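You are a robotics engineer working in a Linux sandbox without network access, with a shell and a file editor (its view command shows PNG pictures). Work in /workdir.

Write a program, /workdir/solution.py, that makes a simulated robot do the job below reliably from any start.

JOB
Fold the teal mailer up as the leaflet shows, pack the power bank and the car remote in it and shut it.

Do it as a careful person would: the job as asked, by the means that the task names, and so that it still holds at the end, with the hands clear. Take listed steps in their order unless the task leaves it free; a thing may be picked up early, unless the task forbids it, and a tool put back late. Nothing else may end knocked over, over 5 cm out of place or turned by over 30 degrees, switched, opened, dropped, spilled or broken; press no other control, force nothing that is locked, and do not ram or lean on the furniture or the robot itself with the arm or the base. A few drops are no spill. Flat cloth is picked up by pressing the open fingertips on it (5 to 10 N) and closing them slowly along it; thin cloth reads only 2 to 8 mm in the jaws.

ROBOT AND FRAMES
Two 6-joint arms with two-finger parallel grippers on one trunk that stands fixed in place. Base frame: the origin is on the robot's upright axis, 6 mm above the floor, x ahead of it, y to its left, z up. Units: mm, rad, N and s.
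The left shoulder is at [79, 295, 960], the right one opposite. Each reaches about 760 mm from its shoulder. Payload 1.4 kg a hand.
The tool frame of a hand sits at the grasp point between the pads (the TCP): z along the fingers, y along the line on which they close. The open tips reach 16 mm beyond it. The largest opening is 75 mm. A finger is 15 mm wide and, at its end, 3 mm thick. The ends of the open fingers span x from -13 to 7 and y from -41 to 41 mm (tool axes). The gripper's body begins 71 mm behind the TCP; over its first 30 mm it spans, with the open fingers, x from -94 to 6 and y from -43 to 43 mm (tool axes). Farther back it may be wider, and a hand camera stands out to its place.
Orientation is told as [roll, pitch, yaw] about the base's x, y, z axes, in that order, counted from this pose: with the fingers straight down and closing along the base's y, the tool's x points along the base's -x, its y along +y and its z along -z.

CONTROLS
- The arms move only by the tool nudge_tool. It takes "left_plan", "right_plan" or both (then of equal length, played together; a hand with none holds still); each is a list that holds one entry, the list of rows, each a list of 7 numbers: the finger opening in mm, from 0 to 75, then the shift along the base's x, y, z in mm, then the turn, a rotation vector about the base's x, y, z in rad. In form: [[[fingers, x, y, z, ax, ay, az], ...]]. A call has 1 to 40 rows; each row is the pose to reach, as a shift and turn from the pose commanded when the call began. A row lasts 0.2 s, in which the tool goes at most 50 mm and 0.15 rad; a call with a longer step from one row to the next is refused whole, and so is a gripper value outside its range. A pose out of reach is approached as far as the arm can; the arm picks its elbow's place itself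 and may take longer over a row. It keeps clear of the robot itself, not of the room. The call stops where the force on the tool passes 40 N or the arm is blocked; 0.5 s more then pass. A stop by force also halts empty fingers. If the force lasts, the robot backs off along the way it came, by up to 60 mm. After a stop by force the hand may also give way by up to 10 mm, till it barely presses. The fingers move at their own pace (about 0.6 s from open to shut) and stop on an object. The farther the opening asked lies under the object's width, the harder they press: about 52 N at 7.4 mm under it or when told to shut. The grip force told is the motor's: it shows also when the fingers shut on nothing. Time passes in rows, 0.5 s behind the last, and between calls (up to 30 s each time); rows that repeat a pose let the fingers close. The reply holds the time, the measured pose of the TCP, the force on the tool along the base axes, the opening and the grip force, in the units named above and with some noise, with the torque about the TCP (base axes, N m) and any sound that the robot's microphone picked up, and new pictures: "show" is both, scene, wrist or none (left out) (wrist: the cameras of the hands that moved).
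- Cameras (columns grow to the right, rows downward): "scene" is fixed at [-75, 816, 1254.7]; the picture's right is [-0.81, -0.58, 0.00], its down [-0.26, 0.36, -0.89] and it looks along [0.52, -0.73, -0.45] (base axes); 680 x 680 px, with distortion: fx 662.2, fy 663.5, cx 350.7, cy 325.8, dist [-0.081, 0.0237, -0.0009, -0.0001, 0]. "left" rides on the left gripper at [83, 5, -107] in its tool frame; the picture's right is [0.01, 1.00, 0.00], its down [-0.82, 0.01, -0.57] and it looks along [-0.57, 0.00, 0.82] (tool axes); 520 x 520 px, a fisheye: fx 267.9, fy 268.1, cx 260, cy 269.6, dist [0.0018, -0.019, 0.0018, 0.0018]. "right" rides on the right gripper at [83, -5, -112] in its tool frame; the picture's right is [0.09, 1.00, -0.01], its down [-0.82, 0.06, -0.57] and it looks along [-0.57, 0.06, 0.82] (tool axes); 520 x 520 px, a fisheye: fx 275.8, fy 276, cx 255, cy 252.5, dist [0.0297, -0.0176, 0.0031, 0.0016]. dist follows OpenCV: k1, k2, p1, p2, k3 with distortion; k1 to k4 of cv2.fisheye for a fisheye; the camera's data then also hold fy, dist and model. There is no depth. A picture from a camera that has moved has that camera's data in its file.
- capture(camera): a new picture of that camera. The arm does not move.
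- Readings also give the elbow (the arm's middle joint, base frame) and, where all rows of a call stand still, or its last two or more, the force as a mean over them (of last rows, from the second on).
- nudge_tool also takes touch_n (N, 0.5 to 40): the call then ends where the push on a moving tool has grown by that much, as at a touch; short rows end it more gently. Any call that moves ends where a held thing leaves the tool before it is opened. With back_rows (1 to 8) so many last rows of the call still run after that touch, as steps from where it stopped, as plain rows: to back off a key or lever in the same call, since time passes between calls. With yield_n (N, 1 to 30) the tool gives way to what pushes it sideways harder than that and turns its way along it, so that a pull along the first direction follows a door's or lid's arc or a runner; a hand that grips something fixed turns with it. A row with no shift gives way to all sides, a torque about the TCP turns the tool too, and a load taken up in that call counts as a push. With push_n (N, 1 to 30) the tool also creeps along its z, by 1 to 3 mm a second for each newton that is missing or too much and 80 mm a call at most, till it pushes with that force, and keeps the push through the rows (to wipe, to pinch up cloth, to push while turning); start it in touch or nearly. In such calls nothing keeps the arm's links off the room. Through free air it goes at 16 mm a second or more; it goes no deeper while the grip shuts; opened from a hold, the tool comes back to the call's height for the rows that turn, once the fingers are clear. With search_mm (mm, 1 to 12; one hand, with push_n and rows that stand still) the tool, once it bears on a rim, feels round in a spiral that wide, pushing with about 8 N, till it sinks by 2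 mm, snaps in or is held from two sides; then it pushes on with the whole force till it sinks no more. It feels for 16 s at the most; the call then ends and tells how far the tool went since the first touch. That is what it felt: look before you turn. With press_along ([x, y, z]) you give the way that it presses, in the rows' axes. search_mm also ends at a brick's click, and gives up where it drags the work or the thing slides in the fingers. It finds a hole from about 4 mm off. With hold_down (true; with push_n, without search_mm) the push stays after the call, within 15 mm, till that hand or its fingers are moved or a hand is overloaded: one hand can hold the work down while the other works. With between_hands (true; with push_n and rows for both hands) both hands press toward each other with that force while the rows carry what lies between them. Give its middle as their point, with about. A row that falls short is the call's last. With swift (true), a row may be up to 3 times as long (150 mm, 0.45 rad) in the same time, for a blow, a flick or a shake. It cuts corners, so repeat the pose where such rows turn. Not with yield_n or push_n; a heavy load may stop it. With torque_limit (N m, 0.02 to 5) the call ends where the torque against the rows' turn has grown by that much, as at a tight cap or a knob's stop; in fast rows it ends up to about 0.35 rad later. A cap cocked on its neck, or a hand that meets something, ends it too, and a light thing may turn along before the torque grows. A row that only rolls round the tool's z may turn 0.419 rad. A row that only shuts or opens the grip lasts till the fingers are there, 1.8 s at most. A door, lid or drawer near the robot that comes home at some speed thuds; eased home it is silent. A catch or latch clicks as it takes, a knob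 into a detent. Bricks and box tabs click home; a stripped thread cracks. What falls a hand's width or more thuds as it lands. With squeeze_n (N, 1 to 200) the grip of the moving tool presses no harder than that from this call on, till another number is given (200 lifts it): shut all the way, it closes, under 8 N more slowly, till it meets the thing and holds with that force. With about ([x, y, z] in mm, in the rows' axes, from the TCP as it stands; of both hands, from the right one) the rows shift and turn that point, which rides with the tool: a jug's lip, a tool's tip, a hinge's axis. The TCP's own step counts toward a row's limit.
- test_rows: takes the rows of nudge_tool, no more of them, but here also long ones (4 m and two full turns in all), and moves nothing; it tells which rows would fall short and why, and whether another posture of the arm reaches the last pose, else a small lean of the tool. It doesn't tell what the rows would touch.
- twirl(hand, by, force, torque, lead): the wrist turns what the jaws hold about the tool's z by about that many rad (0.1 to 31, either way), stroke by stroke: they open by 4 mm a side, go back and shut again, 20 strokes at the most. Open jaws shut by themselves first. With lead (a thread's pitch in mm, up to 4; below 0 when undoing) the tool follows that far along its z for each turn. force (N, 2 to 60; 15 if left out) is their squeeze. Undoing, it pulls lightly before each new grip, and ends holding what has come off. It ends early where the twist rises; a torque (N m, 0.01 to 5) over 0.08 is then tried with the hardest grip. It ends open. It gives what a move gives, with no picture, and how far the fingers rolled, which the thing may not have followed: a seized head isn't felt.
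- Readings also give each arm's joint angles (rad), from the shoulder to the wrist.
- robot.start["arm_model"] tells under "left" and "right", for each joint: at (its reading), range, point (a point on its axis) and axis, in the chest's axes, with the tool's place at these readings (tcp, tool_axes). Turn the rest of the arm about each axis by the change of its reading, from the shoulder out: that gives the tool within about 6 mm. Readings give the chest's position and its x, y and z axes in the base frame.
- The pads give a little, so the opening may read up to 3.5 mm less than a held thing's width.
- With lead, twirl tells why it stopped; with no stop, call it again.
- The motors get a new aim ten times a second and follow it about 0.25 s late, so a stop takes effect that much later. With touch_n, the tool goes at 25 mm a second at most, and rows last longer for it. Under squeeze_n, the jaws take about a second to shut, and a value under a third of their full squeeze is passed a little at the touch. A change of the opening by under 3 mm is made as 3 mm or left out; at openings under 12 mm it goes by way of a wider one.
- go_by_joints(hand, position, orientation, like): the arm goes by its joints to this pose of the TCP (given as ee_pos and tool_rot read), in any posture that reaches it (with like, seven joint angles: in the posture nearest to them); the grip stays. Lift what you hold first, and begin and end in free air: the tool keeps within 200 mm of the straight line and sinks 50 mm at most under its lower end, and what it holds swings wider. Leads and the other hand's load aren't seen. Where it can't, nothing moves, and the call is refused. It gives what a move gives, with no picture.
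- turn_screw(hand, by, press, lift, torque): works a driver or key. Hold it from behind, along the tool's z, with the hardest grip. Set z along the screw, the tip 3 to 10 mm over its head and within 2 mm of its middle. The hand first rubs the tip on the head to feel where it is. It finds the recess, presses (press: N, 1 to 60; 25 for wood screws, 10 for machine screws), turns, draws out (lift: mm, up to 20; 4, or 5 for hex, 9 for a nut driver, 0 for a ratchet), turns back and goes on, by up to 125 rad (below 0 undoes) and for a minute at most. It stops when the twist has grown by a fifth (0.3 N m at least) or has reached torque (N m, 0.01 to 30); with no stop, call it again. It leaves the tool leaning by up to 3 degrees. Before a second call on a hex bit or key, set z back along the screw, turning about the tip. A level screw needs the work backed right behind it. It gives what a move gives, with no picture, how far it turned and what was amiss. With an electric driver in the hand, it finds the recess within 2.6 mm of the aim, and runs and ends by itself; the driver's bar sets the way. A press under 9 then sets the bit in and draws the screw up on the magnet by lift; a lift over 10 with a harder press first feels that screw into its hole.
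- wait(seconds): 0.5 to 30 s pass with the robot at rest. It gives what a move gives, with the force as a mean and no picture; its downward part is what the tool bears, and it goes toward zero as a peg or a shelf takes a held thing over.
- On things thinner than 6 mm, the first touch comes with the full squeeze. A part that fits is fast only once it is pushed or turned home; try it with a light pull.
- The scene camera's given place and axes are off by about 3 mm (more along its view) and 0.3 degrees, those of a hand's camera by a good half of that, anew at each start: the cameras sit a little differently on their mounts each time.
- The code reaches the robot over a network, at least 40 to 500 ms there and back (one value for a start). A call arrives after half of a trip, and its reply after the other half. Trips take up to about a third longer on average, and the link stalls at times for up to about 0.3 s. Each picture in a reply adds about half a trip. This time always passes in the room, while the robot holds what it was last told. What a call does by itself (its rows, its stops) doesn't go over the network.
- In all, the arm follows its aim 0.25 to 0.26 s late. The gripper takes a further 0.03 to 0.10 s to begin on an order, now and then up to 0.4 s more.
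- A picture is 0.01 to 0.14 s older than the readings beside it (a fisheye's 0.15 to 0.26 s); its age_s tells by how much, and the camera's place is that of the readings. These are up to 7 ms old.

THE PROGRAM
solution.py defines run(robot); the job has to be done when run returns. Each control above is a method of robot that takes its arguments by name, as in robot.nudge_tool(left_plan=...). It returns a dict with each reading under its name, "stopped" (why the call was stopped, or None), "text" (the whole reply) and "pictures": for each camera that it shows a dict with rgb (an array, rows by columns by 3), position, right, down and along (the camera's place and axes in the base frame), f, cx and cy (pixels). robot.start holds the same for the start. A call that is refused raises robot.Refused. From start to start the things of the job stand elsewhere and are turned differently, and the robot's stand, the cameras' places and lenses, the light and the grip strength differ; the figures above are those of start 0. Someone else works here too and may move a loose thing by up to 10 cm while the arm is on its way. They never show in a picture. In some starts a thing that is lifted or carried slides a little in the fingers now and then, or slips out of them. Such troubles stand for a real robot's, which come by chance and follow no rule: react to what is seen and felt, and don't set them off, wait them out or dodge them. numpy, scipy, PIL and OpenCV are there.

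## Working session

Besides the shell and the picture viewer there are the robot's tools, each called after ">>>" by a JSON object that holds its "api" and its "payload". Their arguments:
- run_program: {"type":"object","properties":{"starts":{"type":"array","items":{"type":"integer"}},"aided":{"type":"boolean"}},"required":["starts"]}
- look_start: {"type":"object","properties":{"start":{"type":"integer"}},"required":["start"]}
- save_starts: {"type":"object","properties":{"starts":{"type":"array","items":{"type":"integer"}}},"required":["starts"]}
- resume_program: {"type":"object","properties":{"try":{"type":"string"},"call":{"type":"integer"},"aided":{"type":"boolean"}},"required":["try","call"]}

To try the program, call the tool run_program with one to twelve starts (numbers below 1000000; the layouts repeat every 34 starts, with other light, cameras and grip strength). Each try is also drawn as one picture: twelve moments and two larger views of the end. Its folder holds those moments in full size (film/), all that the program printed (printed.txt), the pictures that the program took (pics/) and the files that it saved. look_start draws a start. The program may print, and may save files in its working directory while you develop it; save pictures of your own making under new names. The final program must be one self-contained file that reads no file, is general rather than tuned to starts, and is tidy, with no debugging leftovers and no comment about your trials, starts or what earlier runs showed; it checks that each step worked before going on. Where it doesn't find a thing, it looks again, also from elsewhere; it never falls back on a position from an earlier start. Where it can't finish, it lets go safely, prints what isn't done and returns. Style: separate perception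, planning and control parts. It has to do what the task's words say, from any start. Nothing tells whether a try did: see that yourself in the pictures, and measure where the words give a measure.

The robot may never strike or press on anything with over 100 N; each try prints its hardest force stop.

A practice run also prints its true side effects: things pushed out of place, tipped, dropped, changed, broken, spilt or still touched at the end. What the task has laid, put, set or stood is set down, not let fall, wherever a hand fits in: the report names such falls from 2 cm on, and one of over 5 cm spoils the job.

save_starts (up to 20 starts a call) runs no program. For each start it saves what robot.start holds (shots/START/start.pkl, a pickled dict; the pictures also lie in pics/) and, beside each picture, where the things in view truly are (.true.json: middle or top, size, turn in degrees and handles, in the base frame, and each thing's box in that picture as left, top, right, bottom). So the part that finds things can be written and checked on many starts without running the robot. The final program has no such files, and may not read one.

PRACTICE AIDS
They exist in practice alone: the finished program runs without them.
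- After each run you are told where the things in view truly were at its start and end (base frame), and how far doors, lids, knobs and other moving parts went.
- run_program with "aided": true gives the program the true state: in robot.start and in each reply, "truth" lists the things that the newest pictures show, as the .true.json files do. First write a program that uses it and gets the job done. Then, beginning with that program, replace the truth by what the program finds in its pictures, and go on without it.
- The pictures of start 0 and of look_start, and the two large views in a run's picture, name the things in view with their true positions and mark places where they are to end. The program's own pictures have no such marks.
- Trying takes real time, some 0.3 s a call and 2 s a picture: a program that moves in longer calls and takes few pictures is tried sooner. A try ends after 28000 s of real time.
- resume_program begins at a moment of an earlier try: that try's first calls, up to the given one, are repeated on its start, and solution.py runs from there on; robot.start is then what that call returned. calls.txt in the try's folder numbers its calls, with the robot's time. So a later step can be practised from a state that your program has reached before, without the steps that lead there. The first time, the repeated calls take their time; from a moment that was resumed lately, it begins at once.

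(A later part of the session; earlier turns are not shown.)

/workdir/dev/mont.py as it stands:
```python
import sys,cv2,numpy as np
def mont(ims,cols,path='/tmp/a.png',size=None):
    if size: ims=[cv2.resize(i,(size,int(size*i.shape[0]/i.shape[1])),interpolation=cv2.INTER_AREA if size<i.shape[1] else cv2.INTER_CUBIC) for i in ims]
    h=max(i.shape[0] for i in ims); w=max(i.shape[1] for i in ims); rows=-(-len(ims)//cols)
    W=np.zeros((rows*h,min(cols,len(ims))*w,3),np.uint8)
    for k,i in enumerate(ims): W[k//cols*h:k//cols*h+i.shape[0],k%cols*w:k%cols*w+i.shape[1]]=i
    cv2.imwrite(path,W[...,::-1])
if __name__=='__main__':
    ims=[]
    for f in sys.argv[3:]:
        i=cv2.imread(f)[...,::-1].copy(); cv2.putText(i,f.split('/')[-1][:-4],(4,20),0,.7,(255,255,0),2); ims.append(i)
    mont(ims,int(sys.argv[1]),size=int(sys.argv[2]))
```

```bash
cd /workdir && cat dev/sheet.py && python3 dev/sheet.py 108
```

```text
import sys,glob,json,cv2,numpy as np,os
run=int(sys.argv[1]); A=[];B=[]
for d in sorted(glob.glob('runs/%03d_*'%run)):
    js=sorted(glob.glob(d+'/pics/*.json')); n=int(os.path.basename(js[-1])[:3])
    c=[j for j in js if 'right' in j and int(os.path.basename(j)[:3])>n-130 and (lambda m:m['along'][2]<-.5 and m['along'][1]>.6 and abs(m['position'][1])<190)(json.load(open(j)))]
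    for L,j,box in ((A,c[-1],(0,280,90,370)),(B,js[-1],(30,210,170,350))):
        im=cv2.resize(cv2.imread(j[:-5]+'.png')[box[0]:box[1],box[2]:box[3]][::-1,::-1],(300,300)); cv2.putText(im,d.split('start')[1]+' '+os.path.basename(j)[:3],(4,16),0,.5,(0,255,255),1); L.append(im)
for L,f in ((A,'in'),(B,'shut')):
    while len(L)%4: L.append(L[0]*0)
    cv2.imwrite('dev/sheet_%s.png'%f,np.vstack([np.hstack(L[i:i+4]) for i in range(0,len(L),4)]))
```

View /workdir/dev/sheet_in.png

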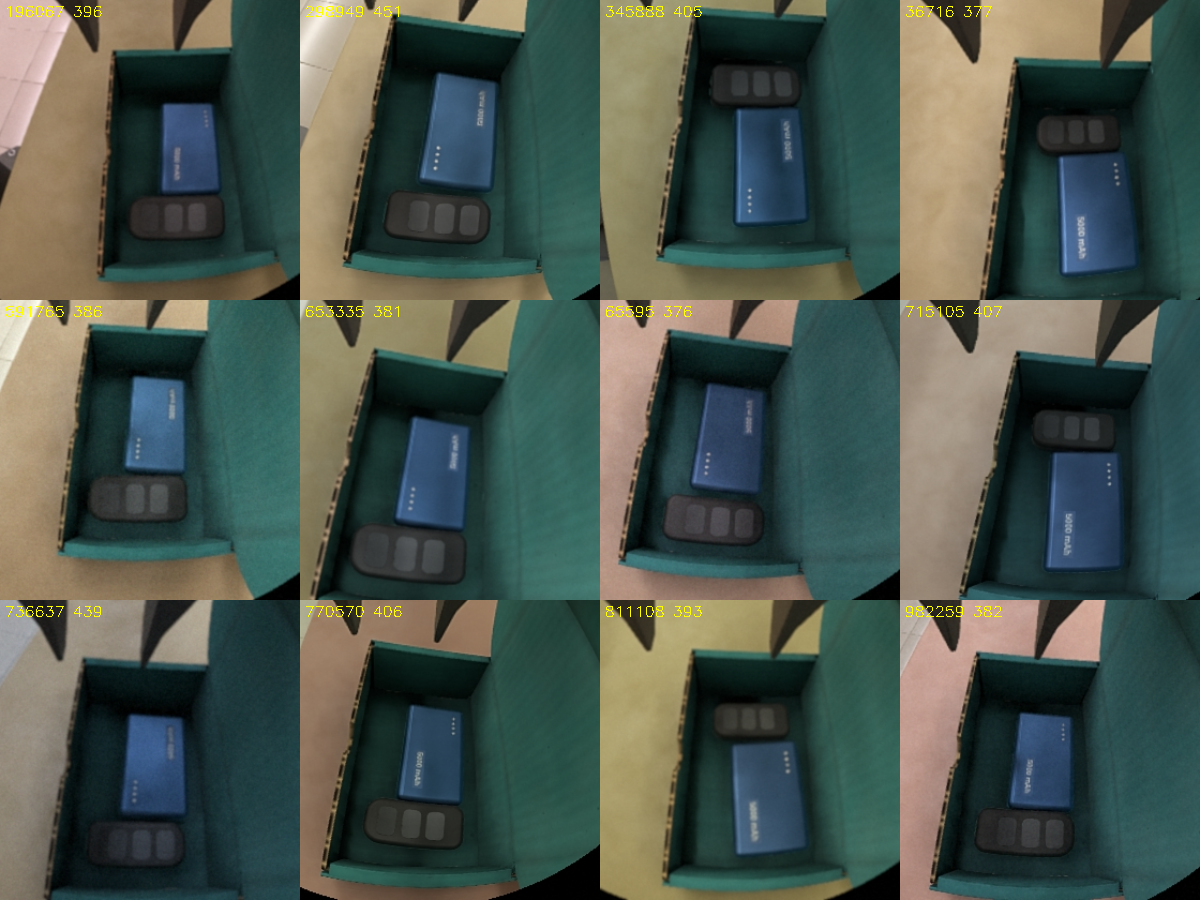

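View /workdir/dev/sheet_shut.png

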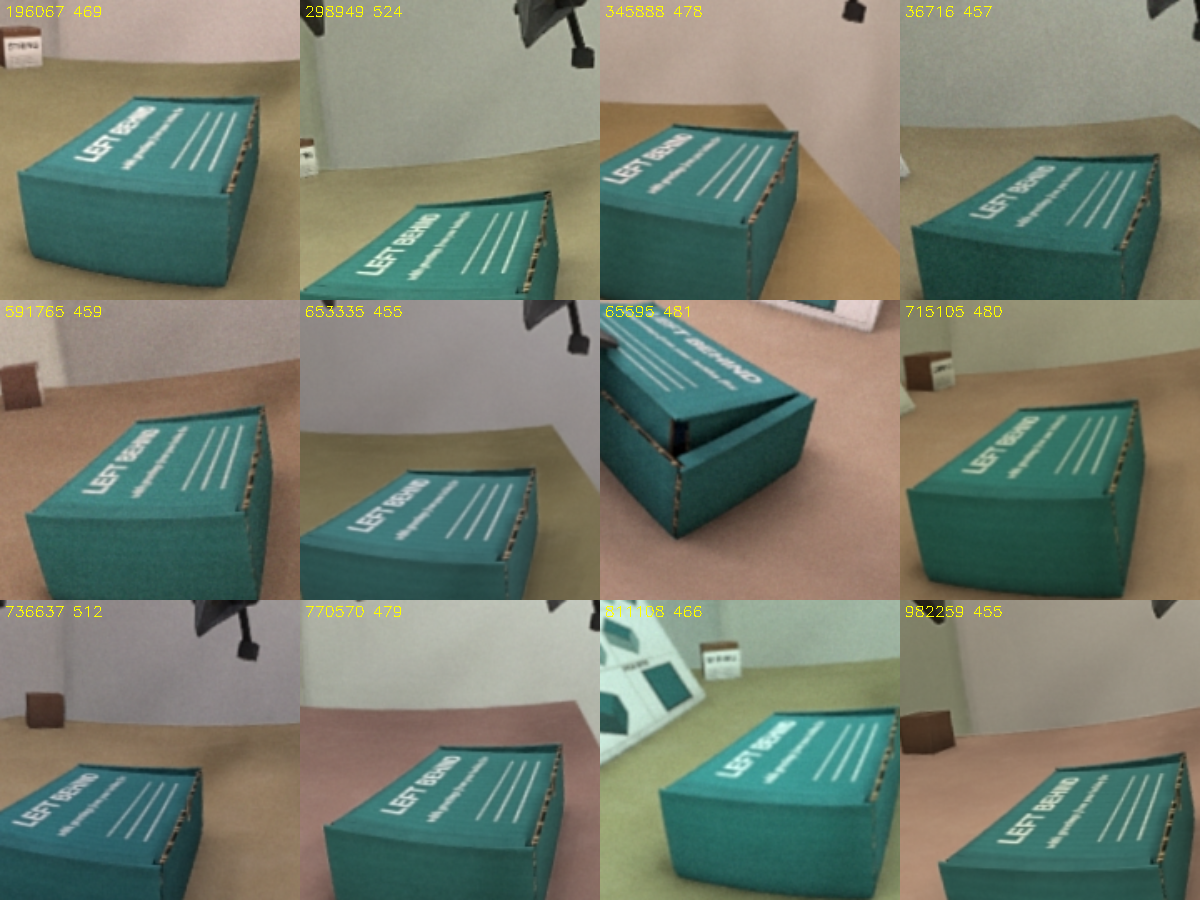

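View /workdir/runs/108_start65595/film.png

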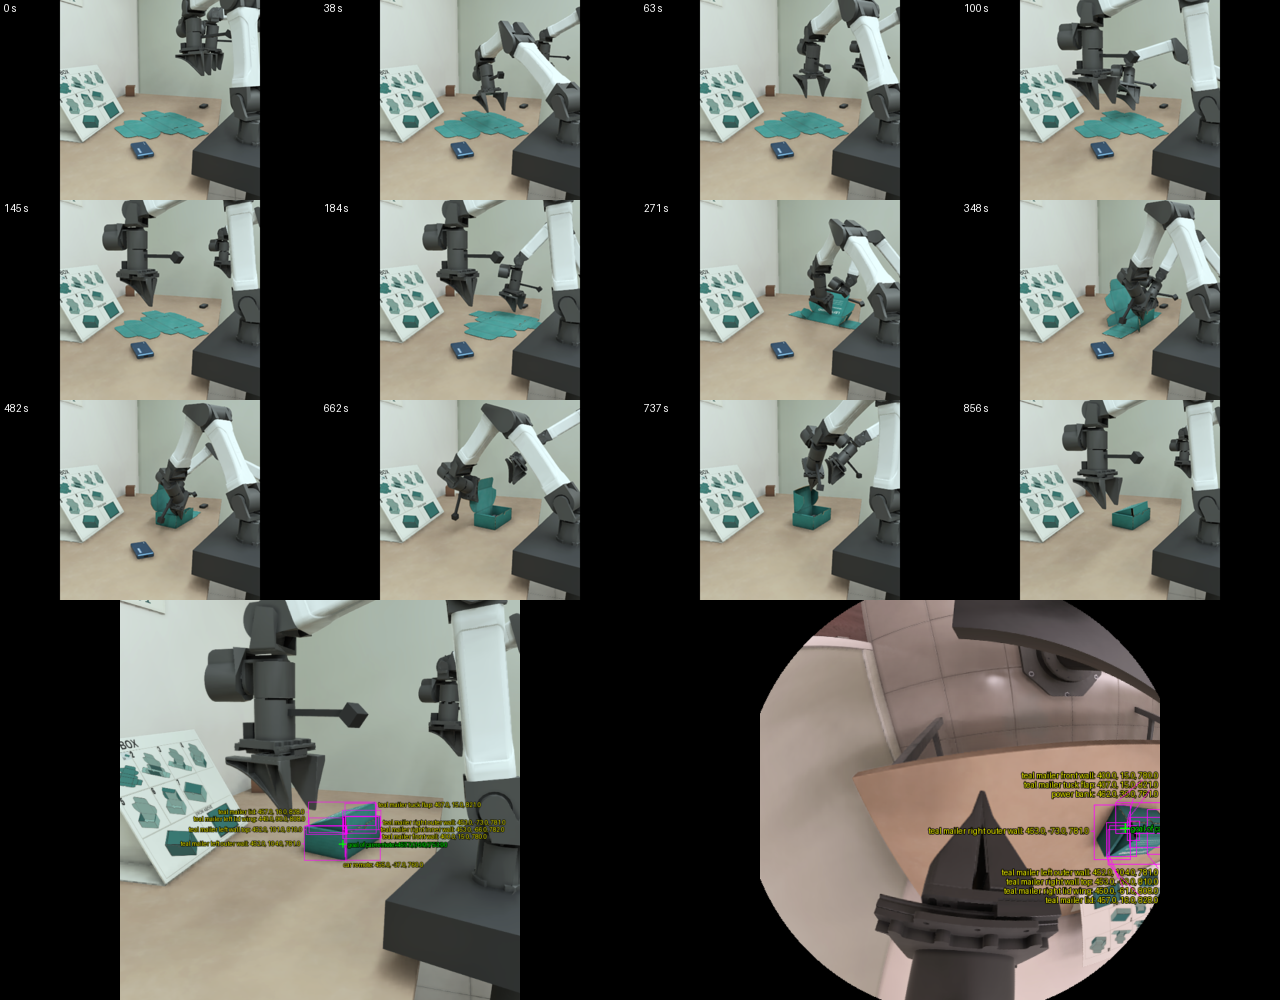

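```bash
cd /workdir && cmp solution.py dev/v4.py && echo same && cat src/f_planning.py
```

```text
same
# ================================================================ planning

class Frame:
    """Axes to plan in. With side -1 they are mirrored in x, and the hands change places."""

    def __init__(self, place, side=1):
        self.place, self.side = place, side
        self.left, self.right = HANDS[::side]
        self.axes = place[:3, :3] @ np.diag([side, 1, 1])

    def way(self, point, turn, on=tip(), opening=None, force=None):
        """The way that puts the tool's point `on` at `point`, where it exerts `force`."""
        tcp = self.axes @ (np.asarray(point, float) - turn @ on) + self.place[:3, 3]
        if force is not None:
            force = self.axes @ np.asarray(force, float)
            force = np.r_[force, np.cross(self.axes @ turn @ on, force)]
        return Way(pose(self.axes @ turn @ np.diag([1, self.side, 1]), tcp), opening, force)

    def watch(self, point, azimuth, lean, distance, opening=None):
        """The way from which a hand's camera has a point in plain view."""
        return self.way(point, leaning(azimuth, lean), np.array([55, 0, distance]), opening)

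    def locate(self, tool, on=tip()):
        return self.axes.T @ (apply(tool, on * [1, self.side, 1]) - self.place[:3, 3])


BASE = Frame(np.eye(4))
CORNER = tip(0, 7)


def braced(hold, push):
    """The way of a holding hand that also takes up the level part of the other hand's push."""
    force = -push.force[:3] * [1, 1, 0]
    return hold._replace(force=hold.force + np.r_[force, np.cross(push.pose[:3, 3] - hold.pose[:3, 3], force)])


# ---------------------------------------------------------------- looking around

def rest_way(hand, height):
    return Way(pose(leaning(180), [300, OUTWARD[hand] * 390, height + 200]))


def survey_ways(hand, height):
    """Where a hand looks at its half of the table from."""
    s = OUTWARD[hand]
    return [Way(pose(leaning(180 + s * turn, lean), [x, s * y, height + z]), 75)
            for x, y, z, turn, lean in ((290, 500, 220, 35, 5), (450, 450, 230, 20, 28), (260, 310, 220, 0, 0),
                                        (440, 240, 240, -10, 25), (370, 90, 220, -30, 8))]


def calibration_ways(rig, hand, blank):
    """Poses of widely differing lean and spin from which a hand sees the flat blank."""
    middle = apply(blank, [0, 40, 0])
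    azimuth = rig.azimuth(hand, middle)
    ways = []
    for aside, lean, spin, height, back in (
            (0, 16, 0, 70, 0), (0, 16, 80, 80, 0), (0, 45, 85, 70, 40), (0, 68, 88, 110, 60), (70, 40, 0, 110, 0),
            (75, 40, -75, 80, 40), (0, -18, 0, 90, 100), (0, 30, 0, 130, 130), (0, 62, 0, 130, 90), (-75, 40, 75, 80, 40),
            (-70, 40, 0, 110, 0), (0, 68, -88, 110, 60), (0, 45, -85, 70, 40), (0, 16, -80, 80, 0), (0, 8, 0, 150, 110)):
        turn = leaning(azimuth + aside, lean, spin)
        point = middle + UP * height + turn[:, 0] * [1, 1, 0] * (110 if aside and not spin else 0)
        nearer = (BASE.way(point + rz(azimuth) @ [far, 0, 0], turn) for far in range(back, back + 200, 20))
        ways += [way for way in [next((way for way in nearer if rig.reaches(hand, [way], 0.12)), None)] if way]
    return ways


def blank_watch_way(rig, hand, blank):
    """Where a hand sees the flat blank from and leaves room for the other."""
    point = apply(blank, HUB) + [0, OUTWARD[hand] * 115, 0]
    return BASE.watch(point, rig.azimuth(hand, point), 25, 110, 0)


def overview_way(rig, hand, place):
    """Where a hand sees the mailer from, clear of it however far it is folded."""
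    point = place[:3, 3] + [0, OUTWARD[hand] * 90, 50]
    return BASE.watch(point, rig.azimuth(hand, point) - OUTWARD[hand] * 15, 32, 190)


def crosswise_watch_ways(frame):
    return {frame.left: [frame.watch([0, 170, 40], 145, 25, 130)], frame.right: [frame.watch([0, -60, 20], 220, 30, 140)]}


def box_watch_way(frame):
    return frame.watch([55, 0, 45], -45, 45, 150)


def floor_watch_way(frame):
    return frame.watch([0, -32, 0], 0, 8, 130)


def lid_watch_way(frame):
    return frame.watch([0, -10, WALL], -20, 66, 190)


def item_watch_way(rig, hand, item):
    return BASE.watch(item.place[:3, 3], rig.azimuth(hand, item.place[:3, 3]), 20, 190, 75)


def aside_way(frame):
    """Where the frame's right hand waits beside the box."""
    return frame.way([230, -40, 150], leaning(-45, 40))


# ---------------------------------------------------------------- the work place
# The walls at the lid's side and opposite are folded with the blank crosswise, the rest with its front to the robot.

HUB = np.array([0, 15, 0.0])


def work_places(table, blank):
    """The side that the lid is turned to, and the mailer's places for the two parts of the folding.

    In the second, the box is turned and shifted a little if that gives the wrists room at its back corners.
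    """
    middles = corners(np.arange(365, 495, 5), [0], [blank[2, 3]])
    lack = np.maximum(0, 120 - table.room(middles)) ** 2 + np.maximum(0, 235 - table.clearance(middles)) ** 2
    middle = middles[np.argmin(lack + np.abs(middles[:, 0] - 405))]
    side = 1 if blank[0, 0] > 0 else -1
    facing = max((pose(rz(-90 - turn), [max(middle[0], 425), 5 * turn, middle[2]]) for turn in (0, 3, -3, 5, -5)),
                 key=lambda place: min(85, *table.clearance(apply(place, corners((-300, 300), [75], [0])))))
    return side, pose(rz(90 - 90 * side), middle - [0, 55 * side, 0]), facing


def slid(blank, shift, turn):
    """The blank's place after a shift and a turn about its hub."""
    return displaced(blank @ pose(place=HUB), np.r_[shift, UP * np.radians(turn)]) @ pose(place=-HUB)


def slide_between(blank, goal):
    return (apply(goal, HUB) - apply(blank, HUB)) * [1, 1, 0], wrap(bearing(goal[:, 0]) - bearing(blank[:, 0]))


def swept(*places):
    """Points that the flat blank's rim passes on its way through the places."""
    return np.vstack([apply(slid(start, *(whole * part for whole in slide_between(start, end))), BLANK.rim[::6])
                      for start, end in zip(places, places[1:]) for part in np.linspace(0, 1, 7)])


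def drag_ways(rig, hand, track, splay):
    """Ways that press shut fingers along a track, with the hand tilted outward by `splay`.

    A hand that pushes stands steeper than one that pulls, so that friction doesn't lift its tip.
    """
    pulls = np.gradient(track, axis=0)
    pulls *= 7 / (np.linalg.norm(pulls, axis=1, keepdims=True) + 0.5)
    azimuth = rig.azimuth(hand, track[3])
    homeward = rz(azimuth)[:, 0]
    slant, tilt = np.interp(pulls[3] @ homeward, (-2, 4), (3, 11)), rotation(homeward * np.radians(OUTWARD[hand] * splay))
    leans = [tilt @ leaning(azimuth - OUTWARD[hand] * aside, slant) for aside in (0, 20, 40, 60)]
    lean = next((lean for lean in leans if rig.reaches(hand, [BASE.way(point, lean, CORNER) for point in track])), leans[0])
    return [BASE.way(point, lean, CORNER, force=DOWN * 11 + pull) for point, pull in [(track[0], 0), *zip(track, pulls)]]


def drag_stroke(rig, table, blank, goal):
    """For each hand, the ways that drag the flat blank some way toward its goal with the wrists well apart."""
    shift, turn = slide_between(blank, goal)
    shift, turn = shift * min(1.3, 80 / (np.linalg.norm(shift) + 1e-6)), np.clip(turn * 1.3, -60, 60)
    hub = apply(blank, HUB)
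    ahead = np.clip(360 - hub[0], 0, 50)

    def tracks(shift_share, turn_share):
        return np.array([[hub + shift * shift_share * part + rz(turn * turn_share * (part - 0.5)) @ [ahead, s, 0]
                          for part in np.linspace(0, 1, 7)] for s in (100, -100)])

    def merit(shares):
        rim = apply(slid(blank, 0.75 * shift * shares[0], 0.7 * turn * shares[1]), BLANK.rim)
        gain = np.linalg.norm(shift) * shares[0] + abs(turn) * shares[1]
        return gain / 5 + min(25, table.room(tracks(*shares).reshape(-1, 3)).min()) + min(15, table.clearance(rim).min()) / 3

    best = tracks(*max(((1, 1), (1, 0.5), (1, 0.1), (0.5, 1), (0.1, 1)), key=merit))
    for splay in range(0, 12, 2):
        drag = {hand: drag_ways(rig, hand, track, splay) for hand, track in zip(HANDS, best)}
        if all(wrist_gap(left.pose, right.pose) > 130 for left, right in zip(*drag.values())):
            break
    return drag


# ---------------------------------------------------------------- the items

# How an item is taken: the tool's pose in the item's frame, and the hand's lean along the item.
Grasp = namedtuple('Grasp', 'tool lean')

PACKING_LEANS = {BANK: (20, 27, 13, 34, 6), REMOTE: (38, 32, 44)}


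def grasp_way(item, grasp, height=0, opening=None):
    return Way(shifted(item.place @ grasp.tool, UP * height), opening)


def aligned(item, other):
    """The item with its frame turned end for end if that is nearer to the other's."""
    return item._replace(place=item.place @ pose(rz(180 * (item.place[:, 0] @ other.place[:, 0] < 0))))


def wide_opening(item):
    return min(75, item.size[1] + 24)


def hover_way(item, grasp, back):
    return Way(item.place @ grasp.tool @ pose(place=[-0.2 * back, 0, -back]), wide_opening(item))


def choose_grasp(rig, hand, item, for_packing):
    """The best grasp across an item that the hand can reach, or None."""
    leans = PACKING_LEANS[item.name] if for_packing else (25, 35, 15, 45, 5, 55, -8, -20, -30)
    slants = ((0, 0), (4, 0)) if for_packing else ((0, 0), (4, 0), (7, 0), (7, 10), (10, 10), (13, 15))
    for (roll, skew), lean in itertools.product(slants, leans):
        for end, rolled, skewed in itertools.product((0, 180), {roll, -roll}, {skew, -skew}):
            height = 4 - item.size[2] / 2 + max(0, wide_opening(item) / 2 * sin(roll) - 2) + max(0, -11 * sin(lean))
            point = rz(end) @ [np.interp(lean, (8, 38), (8, 1)), 0, height]
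            grasp = Grasp(BASE.way(point, rx(rolled) @ leaning(end + skewed, lean), CORNER).pose, lean)
            if rig.reaches(hand, [grasp_way(item, grasp), hover_way(item, grasp, 35)], 0.04):
                return grasp
    return None


def parking_place(rig, hand, table, item, grasp, busy):
    """The item on free table, away from the busy points, where the hand can set it down and take it again."""
    places = Ground.PLACES[::5, ::5].reshape(-1, 3) + UP * item.place[2, 3]
    places = places[places[:, 1] * OUTWARD[hand] > 100]
    margins = table.room(places) - 70, table.clearance(places) - 130, spatial.KDTree(busy).query(places)[0] - 125
    reach = np.linalg.norm((places - rig.arms[hand].points[0])[:, :2], axis=1)
    costs = (np.minimum(margins, 0) ** 2).sum(axis=0) / 4 + np.linalg.norm(places - item.place[:3, 3], axis=1) + abs(reach - 420)
    end = bearing(grasp.tool[:, 0])
    for place, aside in itertools.product(places[np.argsort(costs)[:80]], (0, 25, -25)):
        parked = item._replace(place=pose(rz(rig.azimuth(hand, place) + aside - end), place))
        if rig.reaches(hand, [grasp_way(parked, grasp, height) for height in (0, 30)]) and choose_grasp(rig, hand, parked, True):
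            return parked
    raise Trouble('there is no free place for the ' + item.name)


def packing_ways(frame, item, grasp, extent):
    """Ways for an item that is to end `extent` from the box's middle: beside the box, down into it, and out again."""
    length, width, height = item.size
    middle = inverse(grasp.tool)[:3, 3] * [1, 0, 1]
    if item.name == BANK:
        def at(dx, y, z, roll=14):
            return frame.way([extent - length / 2 + dx, y - 16 + 0.485 * width - width / 2 * cos(roll),
                              z + (CARD + height) / 2 + width / 2 * sin(roll)], rx(roll) @ leaning(0, grasp.lean), middle)
        return ([at(160, 0, 15), at(150, -10, 72), at(4, -3, 72)], [at(4, 0, 55), at(4, 14, 3), at(0, 14, 1), at(0, 14, 0)],
                [at(0, 8, 25), at(0, -5, 75), at(150, -20, 90)])

    def at(dx, y, z, roll=12):
        return frame.way([extent - width / 2 + dx, y, z + (CARD + height) / 2 + width / 2 * sin(roll)],
                         ry(-roll) @ leaning(270, np.clip(grasp.lean, 35, 41)), middle)
    return ([at(130, -10, 20, 0), at(120, -10, 75, 0), at(-8, -3, 72, 8)], [at(-8, 2, 25), at(0, 2, 3), at(0, 2, 0)],
            [at(-4, 2, 20), at(-8, -10, 80, 8), at(150, -30, 100, 0)])


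# ---------------------------------------------------------------- the front and the back wall

# A panel at the blank's rim: the side it lies on, where to take it, and where its free edge and its crease are.
Flap = namedtuple('Flap', 'name sign x edge crease')
FRONT_FLAP, TUCK_FLAP = Flap('front', -1, -25, LID, BACK), Flap('tuck', 1, 0, TUCK_END, TUCK)


def scoop_way(frame, flap, roll, span, jaws=None, height=0, ahead=0, press=25):
    """The inner one of two fingers `span` apart pins the card behind a flap's crease; rolling lifts the outer one."""
    s = flap.sign
    return frame.way([flap.x, s * (flap.crease - 14.5 + ahead), CARD / 2 + height], rx(s * roll) @ leaning(180, 8),
                     tip(-s * (span / 2 + 1.5), 7), jaws, press * np.array([0, -0.12 * s, -1]))


def sweep_way(frame, s, angle, roll, radius=46, push=0):
    """Shut fingers behind the front (s = -1) or the back wall (s = 1), which stands at `angle`."""
    bent = min(angle, 155)
    return frame.way([-22, s * (BACK + radius * cos(angle)), radius * sin(angle)], rx(-s * roll) @ leaning(180, 5),
                     tip(-3 * s), 0, push * np.array([0, -s * sin(bent), cos(bent)]))


def pin_way(frame, point, roll, height=0, press=0):
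    """Shut fingers, which lean to the front by `roll`, over or on a point of the floor."""
    return frame.way([*point, CARD / 2 + height], rx(roll) @ leaning(180, 10), CORNER, 0, DOWN * press)


# ---------------------------------------------------------------- the ears and the side walls

def hold_way(frame, wall=89, back=0, opening=None, press=0, pull=0, lean=45):
    """The frame's left hand at the front wall, which stands at the angle `wall`."""
    slope = rx(90 - wall)
    return frame.way([-40, FRONT, 0] + slope @ [-0.3 * back, 0, 32 + back], slope @ leaning(180, lean),
                     opening=opening, force=[-pull, 0, -press])


def poke_way(frame, point, azimuth, lean=50, force=None):
    """Shut fingers that come from the right, with a flat side to the back."""
    return frame.way(point, leaning(azimuth, lean, -90), opening=0, force=force)


def swing_way(frame, crease, s, angle, azimuth, radius, push=0, lean=50):
    """Shut fingers behind a flap that has swung by `angle` about an upright crease, to the front (s = 1) or back."""
    along, ahead = np.array([cos(angle), -s * sin(angle), 0]), np.array([-sin(angle), -s * cos(angle), 0])
    return poke_way(frame, crease + along * radius - ahead * 5, azimuth, lean, ahead * push)


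def ear_ways(frame, s):
    """Ways to behind the back (s = 1) or the front ear, those that fold it in, and those away from it."""
    def swing(*rows):
        return [swing_way(frame, [EAR, 54 * s, 21 - 5 * s], s, *row) for row in rows]

    if s > 0:
        return ([poke_way(frame, [200, 20, 110], -10), poke_way(frame, [185, 100, 90], -17),
                 poke_way(frame, [165, 100, 55], -15), *swing((-60, -8, 46))],
                swing((-30, -5, 38), (0, -10, 38), (20, -15, 38, 1), (45, -25, 38, 2), (70, -35, 38, 2), (90, -40, 38, 2),
                      (115, -45, 36, 2), (140, -45, 34, 2), (160, -45, 34, 2)),
                [*swing((130, -45, 34), (95, -45, 34), (60, -45, 34)), poke_way(frame, [150, 10, 50], -35)])
    return ([poke_way(frame, [165, -40, 70], -20), poke_way(frame, [155, -103, 30], -11), *swing((-60, -15, 48))],
            swing((-30, -20, 40), (0, -20, 38, 1), (20, -20, 38, 1), (45, -20, 38, 2), (70, -20, 38, 2), (90, -15, 38, 2),
                  (115, -15, 35, 2), (140, -10, 34, 2), (155, -5, 34, 2)),
            [*swing((130, -10, 32), (95, -10, 32), (60, -10, 34)), poke_way(frame, [170, -30, 50], -10)])


def tipped(frame, angle, lift):
    """The frame of the box when it is lifted, and tipped about its left edge."""
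    edge = pose(place=[-SIDE * frame.side, 0, 0])
    return Frame(frame.place @ edge @ pose(ry(-angle * frame.side), UP * lift) @ inverse(edge), frame.side)


def side_way(frame, x, z, roll, span=0, force=None, y=-5, lean=35, jaws=None):
    """The inner one of two fingers `span` apart at a point of the cross section through the right side wall."""
    return frame.way([x, y, z], ry(roll) @ leaning(270, lean), tip(span / 2 + 1.5, 4), span if jaws is None else jaws, force)


def under_side_way(frame, angle, radius, push=0):
    """Shut fingers under the side wall, which stands at `angle`."""
    along, ahead = np.array([cos(angle), 0, sin(angle)]), np.array([-sin(angle), 0, cos(angle)])
    x, _, z = along * radius - ahead * 3
    return side_way(frame, SIDE + x, z, np.interp(angle, (35, 55, 90), (48, 45, 35)), force=ahead * push,
                    lean=np.interp(angle, (15, 35, 75), (10, 15, 35)))


def rolling_ways(frame, curled):
    """Ways to behind the side wall, those that stand it upright, and those that roll it into the box.

    The outer finger stays outside the wall while the inner one bends its top level and then the inner wall down.
    """
    under, at = partial(under_side_way, frame), partial(side_way, frame)
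    roll = [at(x, z, turn, span, [across, 0, -down]) for x, z, turn, span, across, down in (
        (86, 76, 35, 28, -4, 1), (78, 70, 35, 31, -5, 4), (73, 64, 35, 29, -4, 8), (72, 59, 35, 28, -2, 11),
        (72, 56, 35, 28, 0, 13), (66, 50, 28, 32, 1, 8), (64, 38, 15, 30, 1, 5), (68, 30, 0, 24, 0, 3),
        (74, 26, -4, 19, 0, 0), (78, 26, 0, 14, 0, 0))]
    if curled:
        return [under(45, 190), at(175, 72, 48, 36)], [at(100, 66, 48, 36), at(85, 68, 40, 36, [-2, 0, 0])], roll[1:]
    return [under(45, 190), under(22, 150), under(28, 95)], [under(55, 92, 1), under(75, 90, 1.5), under(90, 90, 2)], roll


# ---------------------------------------------------------------- the lid

def lid_grip_way(frame, back=0, opening=None, press=0):
    """The frame's left hand at the upright lid, across its wing."""
    turn = leaning(180, 70)
    return frame.way([-60, BACK, 110] - turn[:, 2] * back, turn, opening=opening, force=DOWN * press)


def fork_way(frame, x, span, jaws=None):
    """The frame's left hand takes the upright lid and its folded wing between the fingers."""
    return frame.way([x, 56 + span / 8, 93 - 0.2 * x], leaning(180, 78), tip(span / 2 + 1.5),
                     span if jaws is None else jaws, np.zeros(3))


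def wing_ways(frame, end, push):
    """Ways to behind the right wing of the upright lid, those that fold it to `end`, and those away from it."""
    def swing(*rows):
        return [swing_way(frame, [WING, BACK, 104], 1, *row, lean=72) for row in rows]

    return ([poke_way(frame, [190, 20, 120], -15, 72), poke_way(frame, [170, 82, 104], -14, 72), *swing((-30, -8, 38))],
            swing((10, -12, 38, push / 2), *[(*row, push) for row in (
                (35, -20, 38), (62, -32, 38), (90, -40, 38), (115, -45, 36), (138, -50, 35), (end, -55, 35))]),
            [*swing((130, -45, 34), (95, -45, 34), (60, -45, 34)), poke_way(frame, [150, 10, 104], -35, 72)])


def spread_way(frame, x, y):
    """Shut fingers that reach in between the wings from the front."""
    return frame.way([x, y, 112], leaning(-75, 65), opening=0)


def on_lid(lid, along):
    """A point on the middle line of the lid, which has come down by the angle `lid`."""
    return np.array([0, BACK, WALL]) + rx(lid) @ [0, 0, along]


def tuck_ways(frame, push):
    """Ways to behind the upright lid's tuck flap, those that fold it with one finger, and those away from it."""
    def at(angle, force=0, x=15):
        return frame.way(on_lid(0, TUCK - LID) + rx(angle) @ [x, 3, 41], leaning(0, 50), tip(24, 7), 45,
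                         rx(angle) @ [0, -force, 0])

    return ([at(-10, x=170), at(-10)], [at(20, push / 2)] + [at(angle, push) for angle in (45, 70, 92, 114, 132)],
            [at(110), at(80), at(45), at(45, x=170)])


def wedge_way(frame, lid, tuck, press=None, span=None, x=0, gap=0, lag=10):
    """The left hand's front finger holds the tuck flap at its angle while the rear one lies on the lid."""
    slant = np.interp(lid, (0, 20, 60), (12, 8, 3)) if press is None else -0.7 * max(0, lid - 5)
    press = 330 / (82 * sin(lid + slant) + 20 * cos(lid + slant)) if press is None else press
    span = (35 * sin(tuck) + 1.5 * (1 - cos(tuck))) / cos(lag) if span is None else span
    return frame.way(on_lid(lid, TUCK - LID) + rx(lid + tuck) @ [x, CARD / 2 + gap, 35],
                     rx(lid - lag) @ leaning(180, np.interp(lid, (0, 50), (50, 25))), tip(-span / 2, 7), span,
                     rx(-slant) @ DOWN * press)


def shut_way(frame, lid, press=0, roll=0, span=70):
    """The left hand's rear finger on the lid."""
    return frame.way(on_lid(lid, 80) + rx(lid) @ [0, CARD / 2, 0], rx(roll) @ leaning(180, 20), tip(span / 2, 7), span,
                     rx(lid) @ [0, -press, 0])
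```

```bash
cd /workdir; P=runs/108_start65595/pics; python3 dev/mont.py 3 520 $P/430_left.png $P/436_left.png $P/440_right.png $P/449_right.png $P/450_left.png $P/458_left.png; sed -n '425,483p' runs/108_start65595/calls.txt | cut -c1-200
```

```text
425 832.4 s capture
426 837.0 s nudge_tool
427 840.2 s nudge_tool
428 842.0 s nudge_tool
429 842.1 s capture
430 843.8 s nudge_tool
431 845.4 s nudge_tool
432 849.8 s nudge_tool
433 851.2 s nudge_tool
434 852.9 s nudge_tool
435 856.3 s nudge_tool
```

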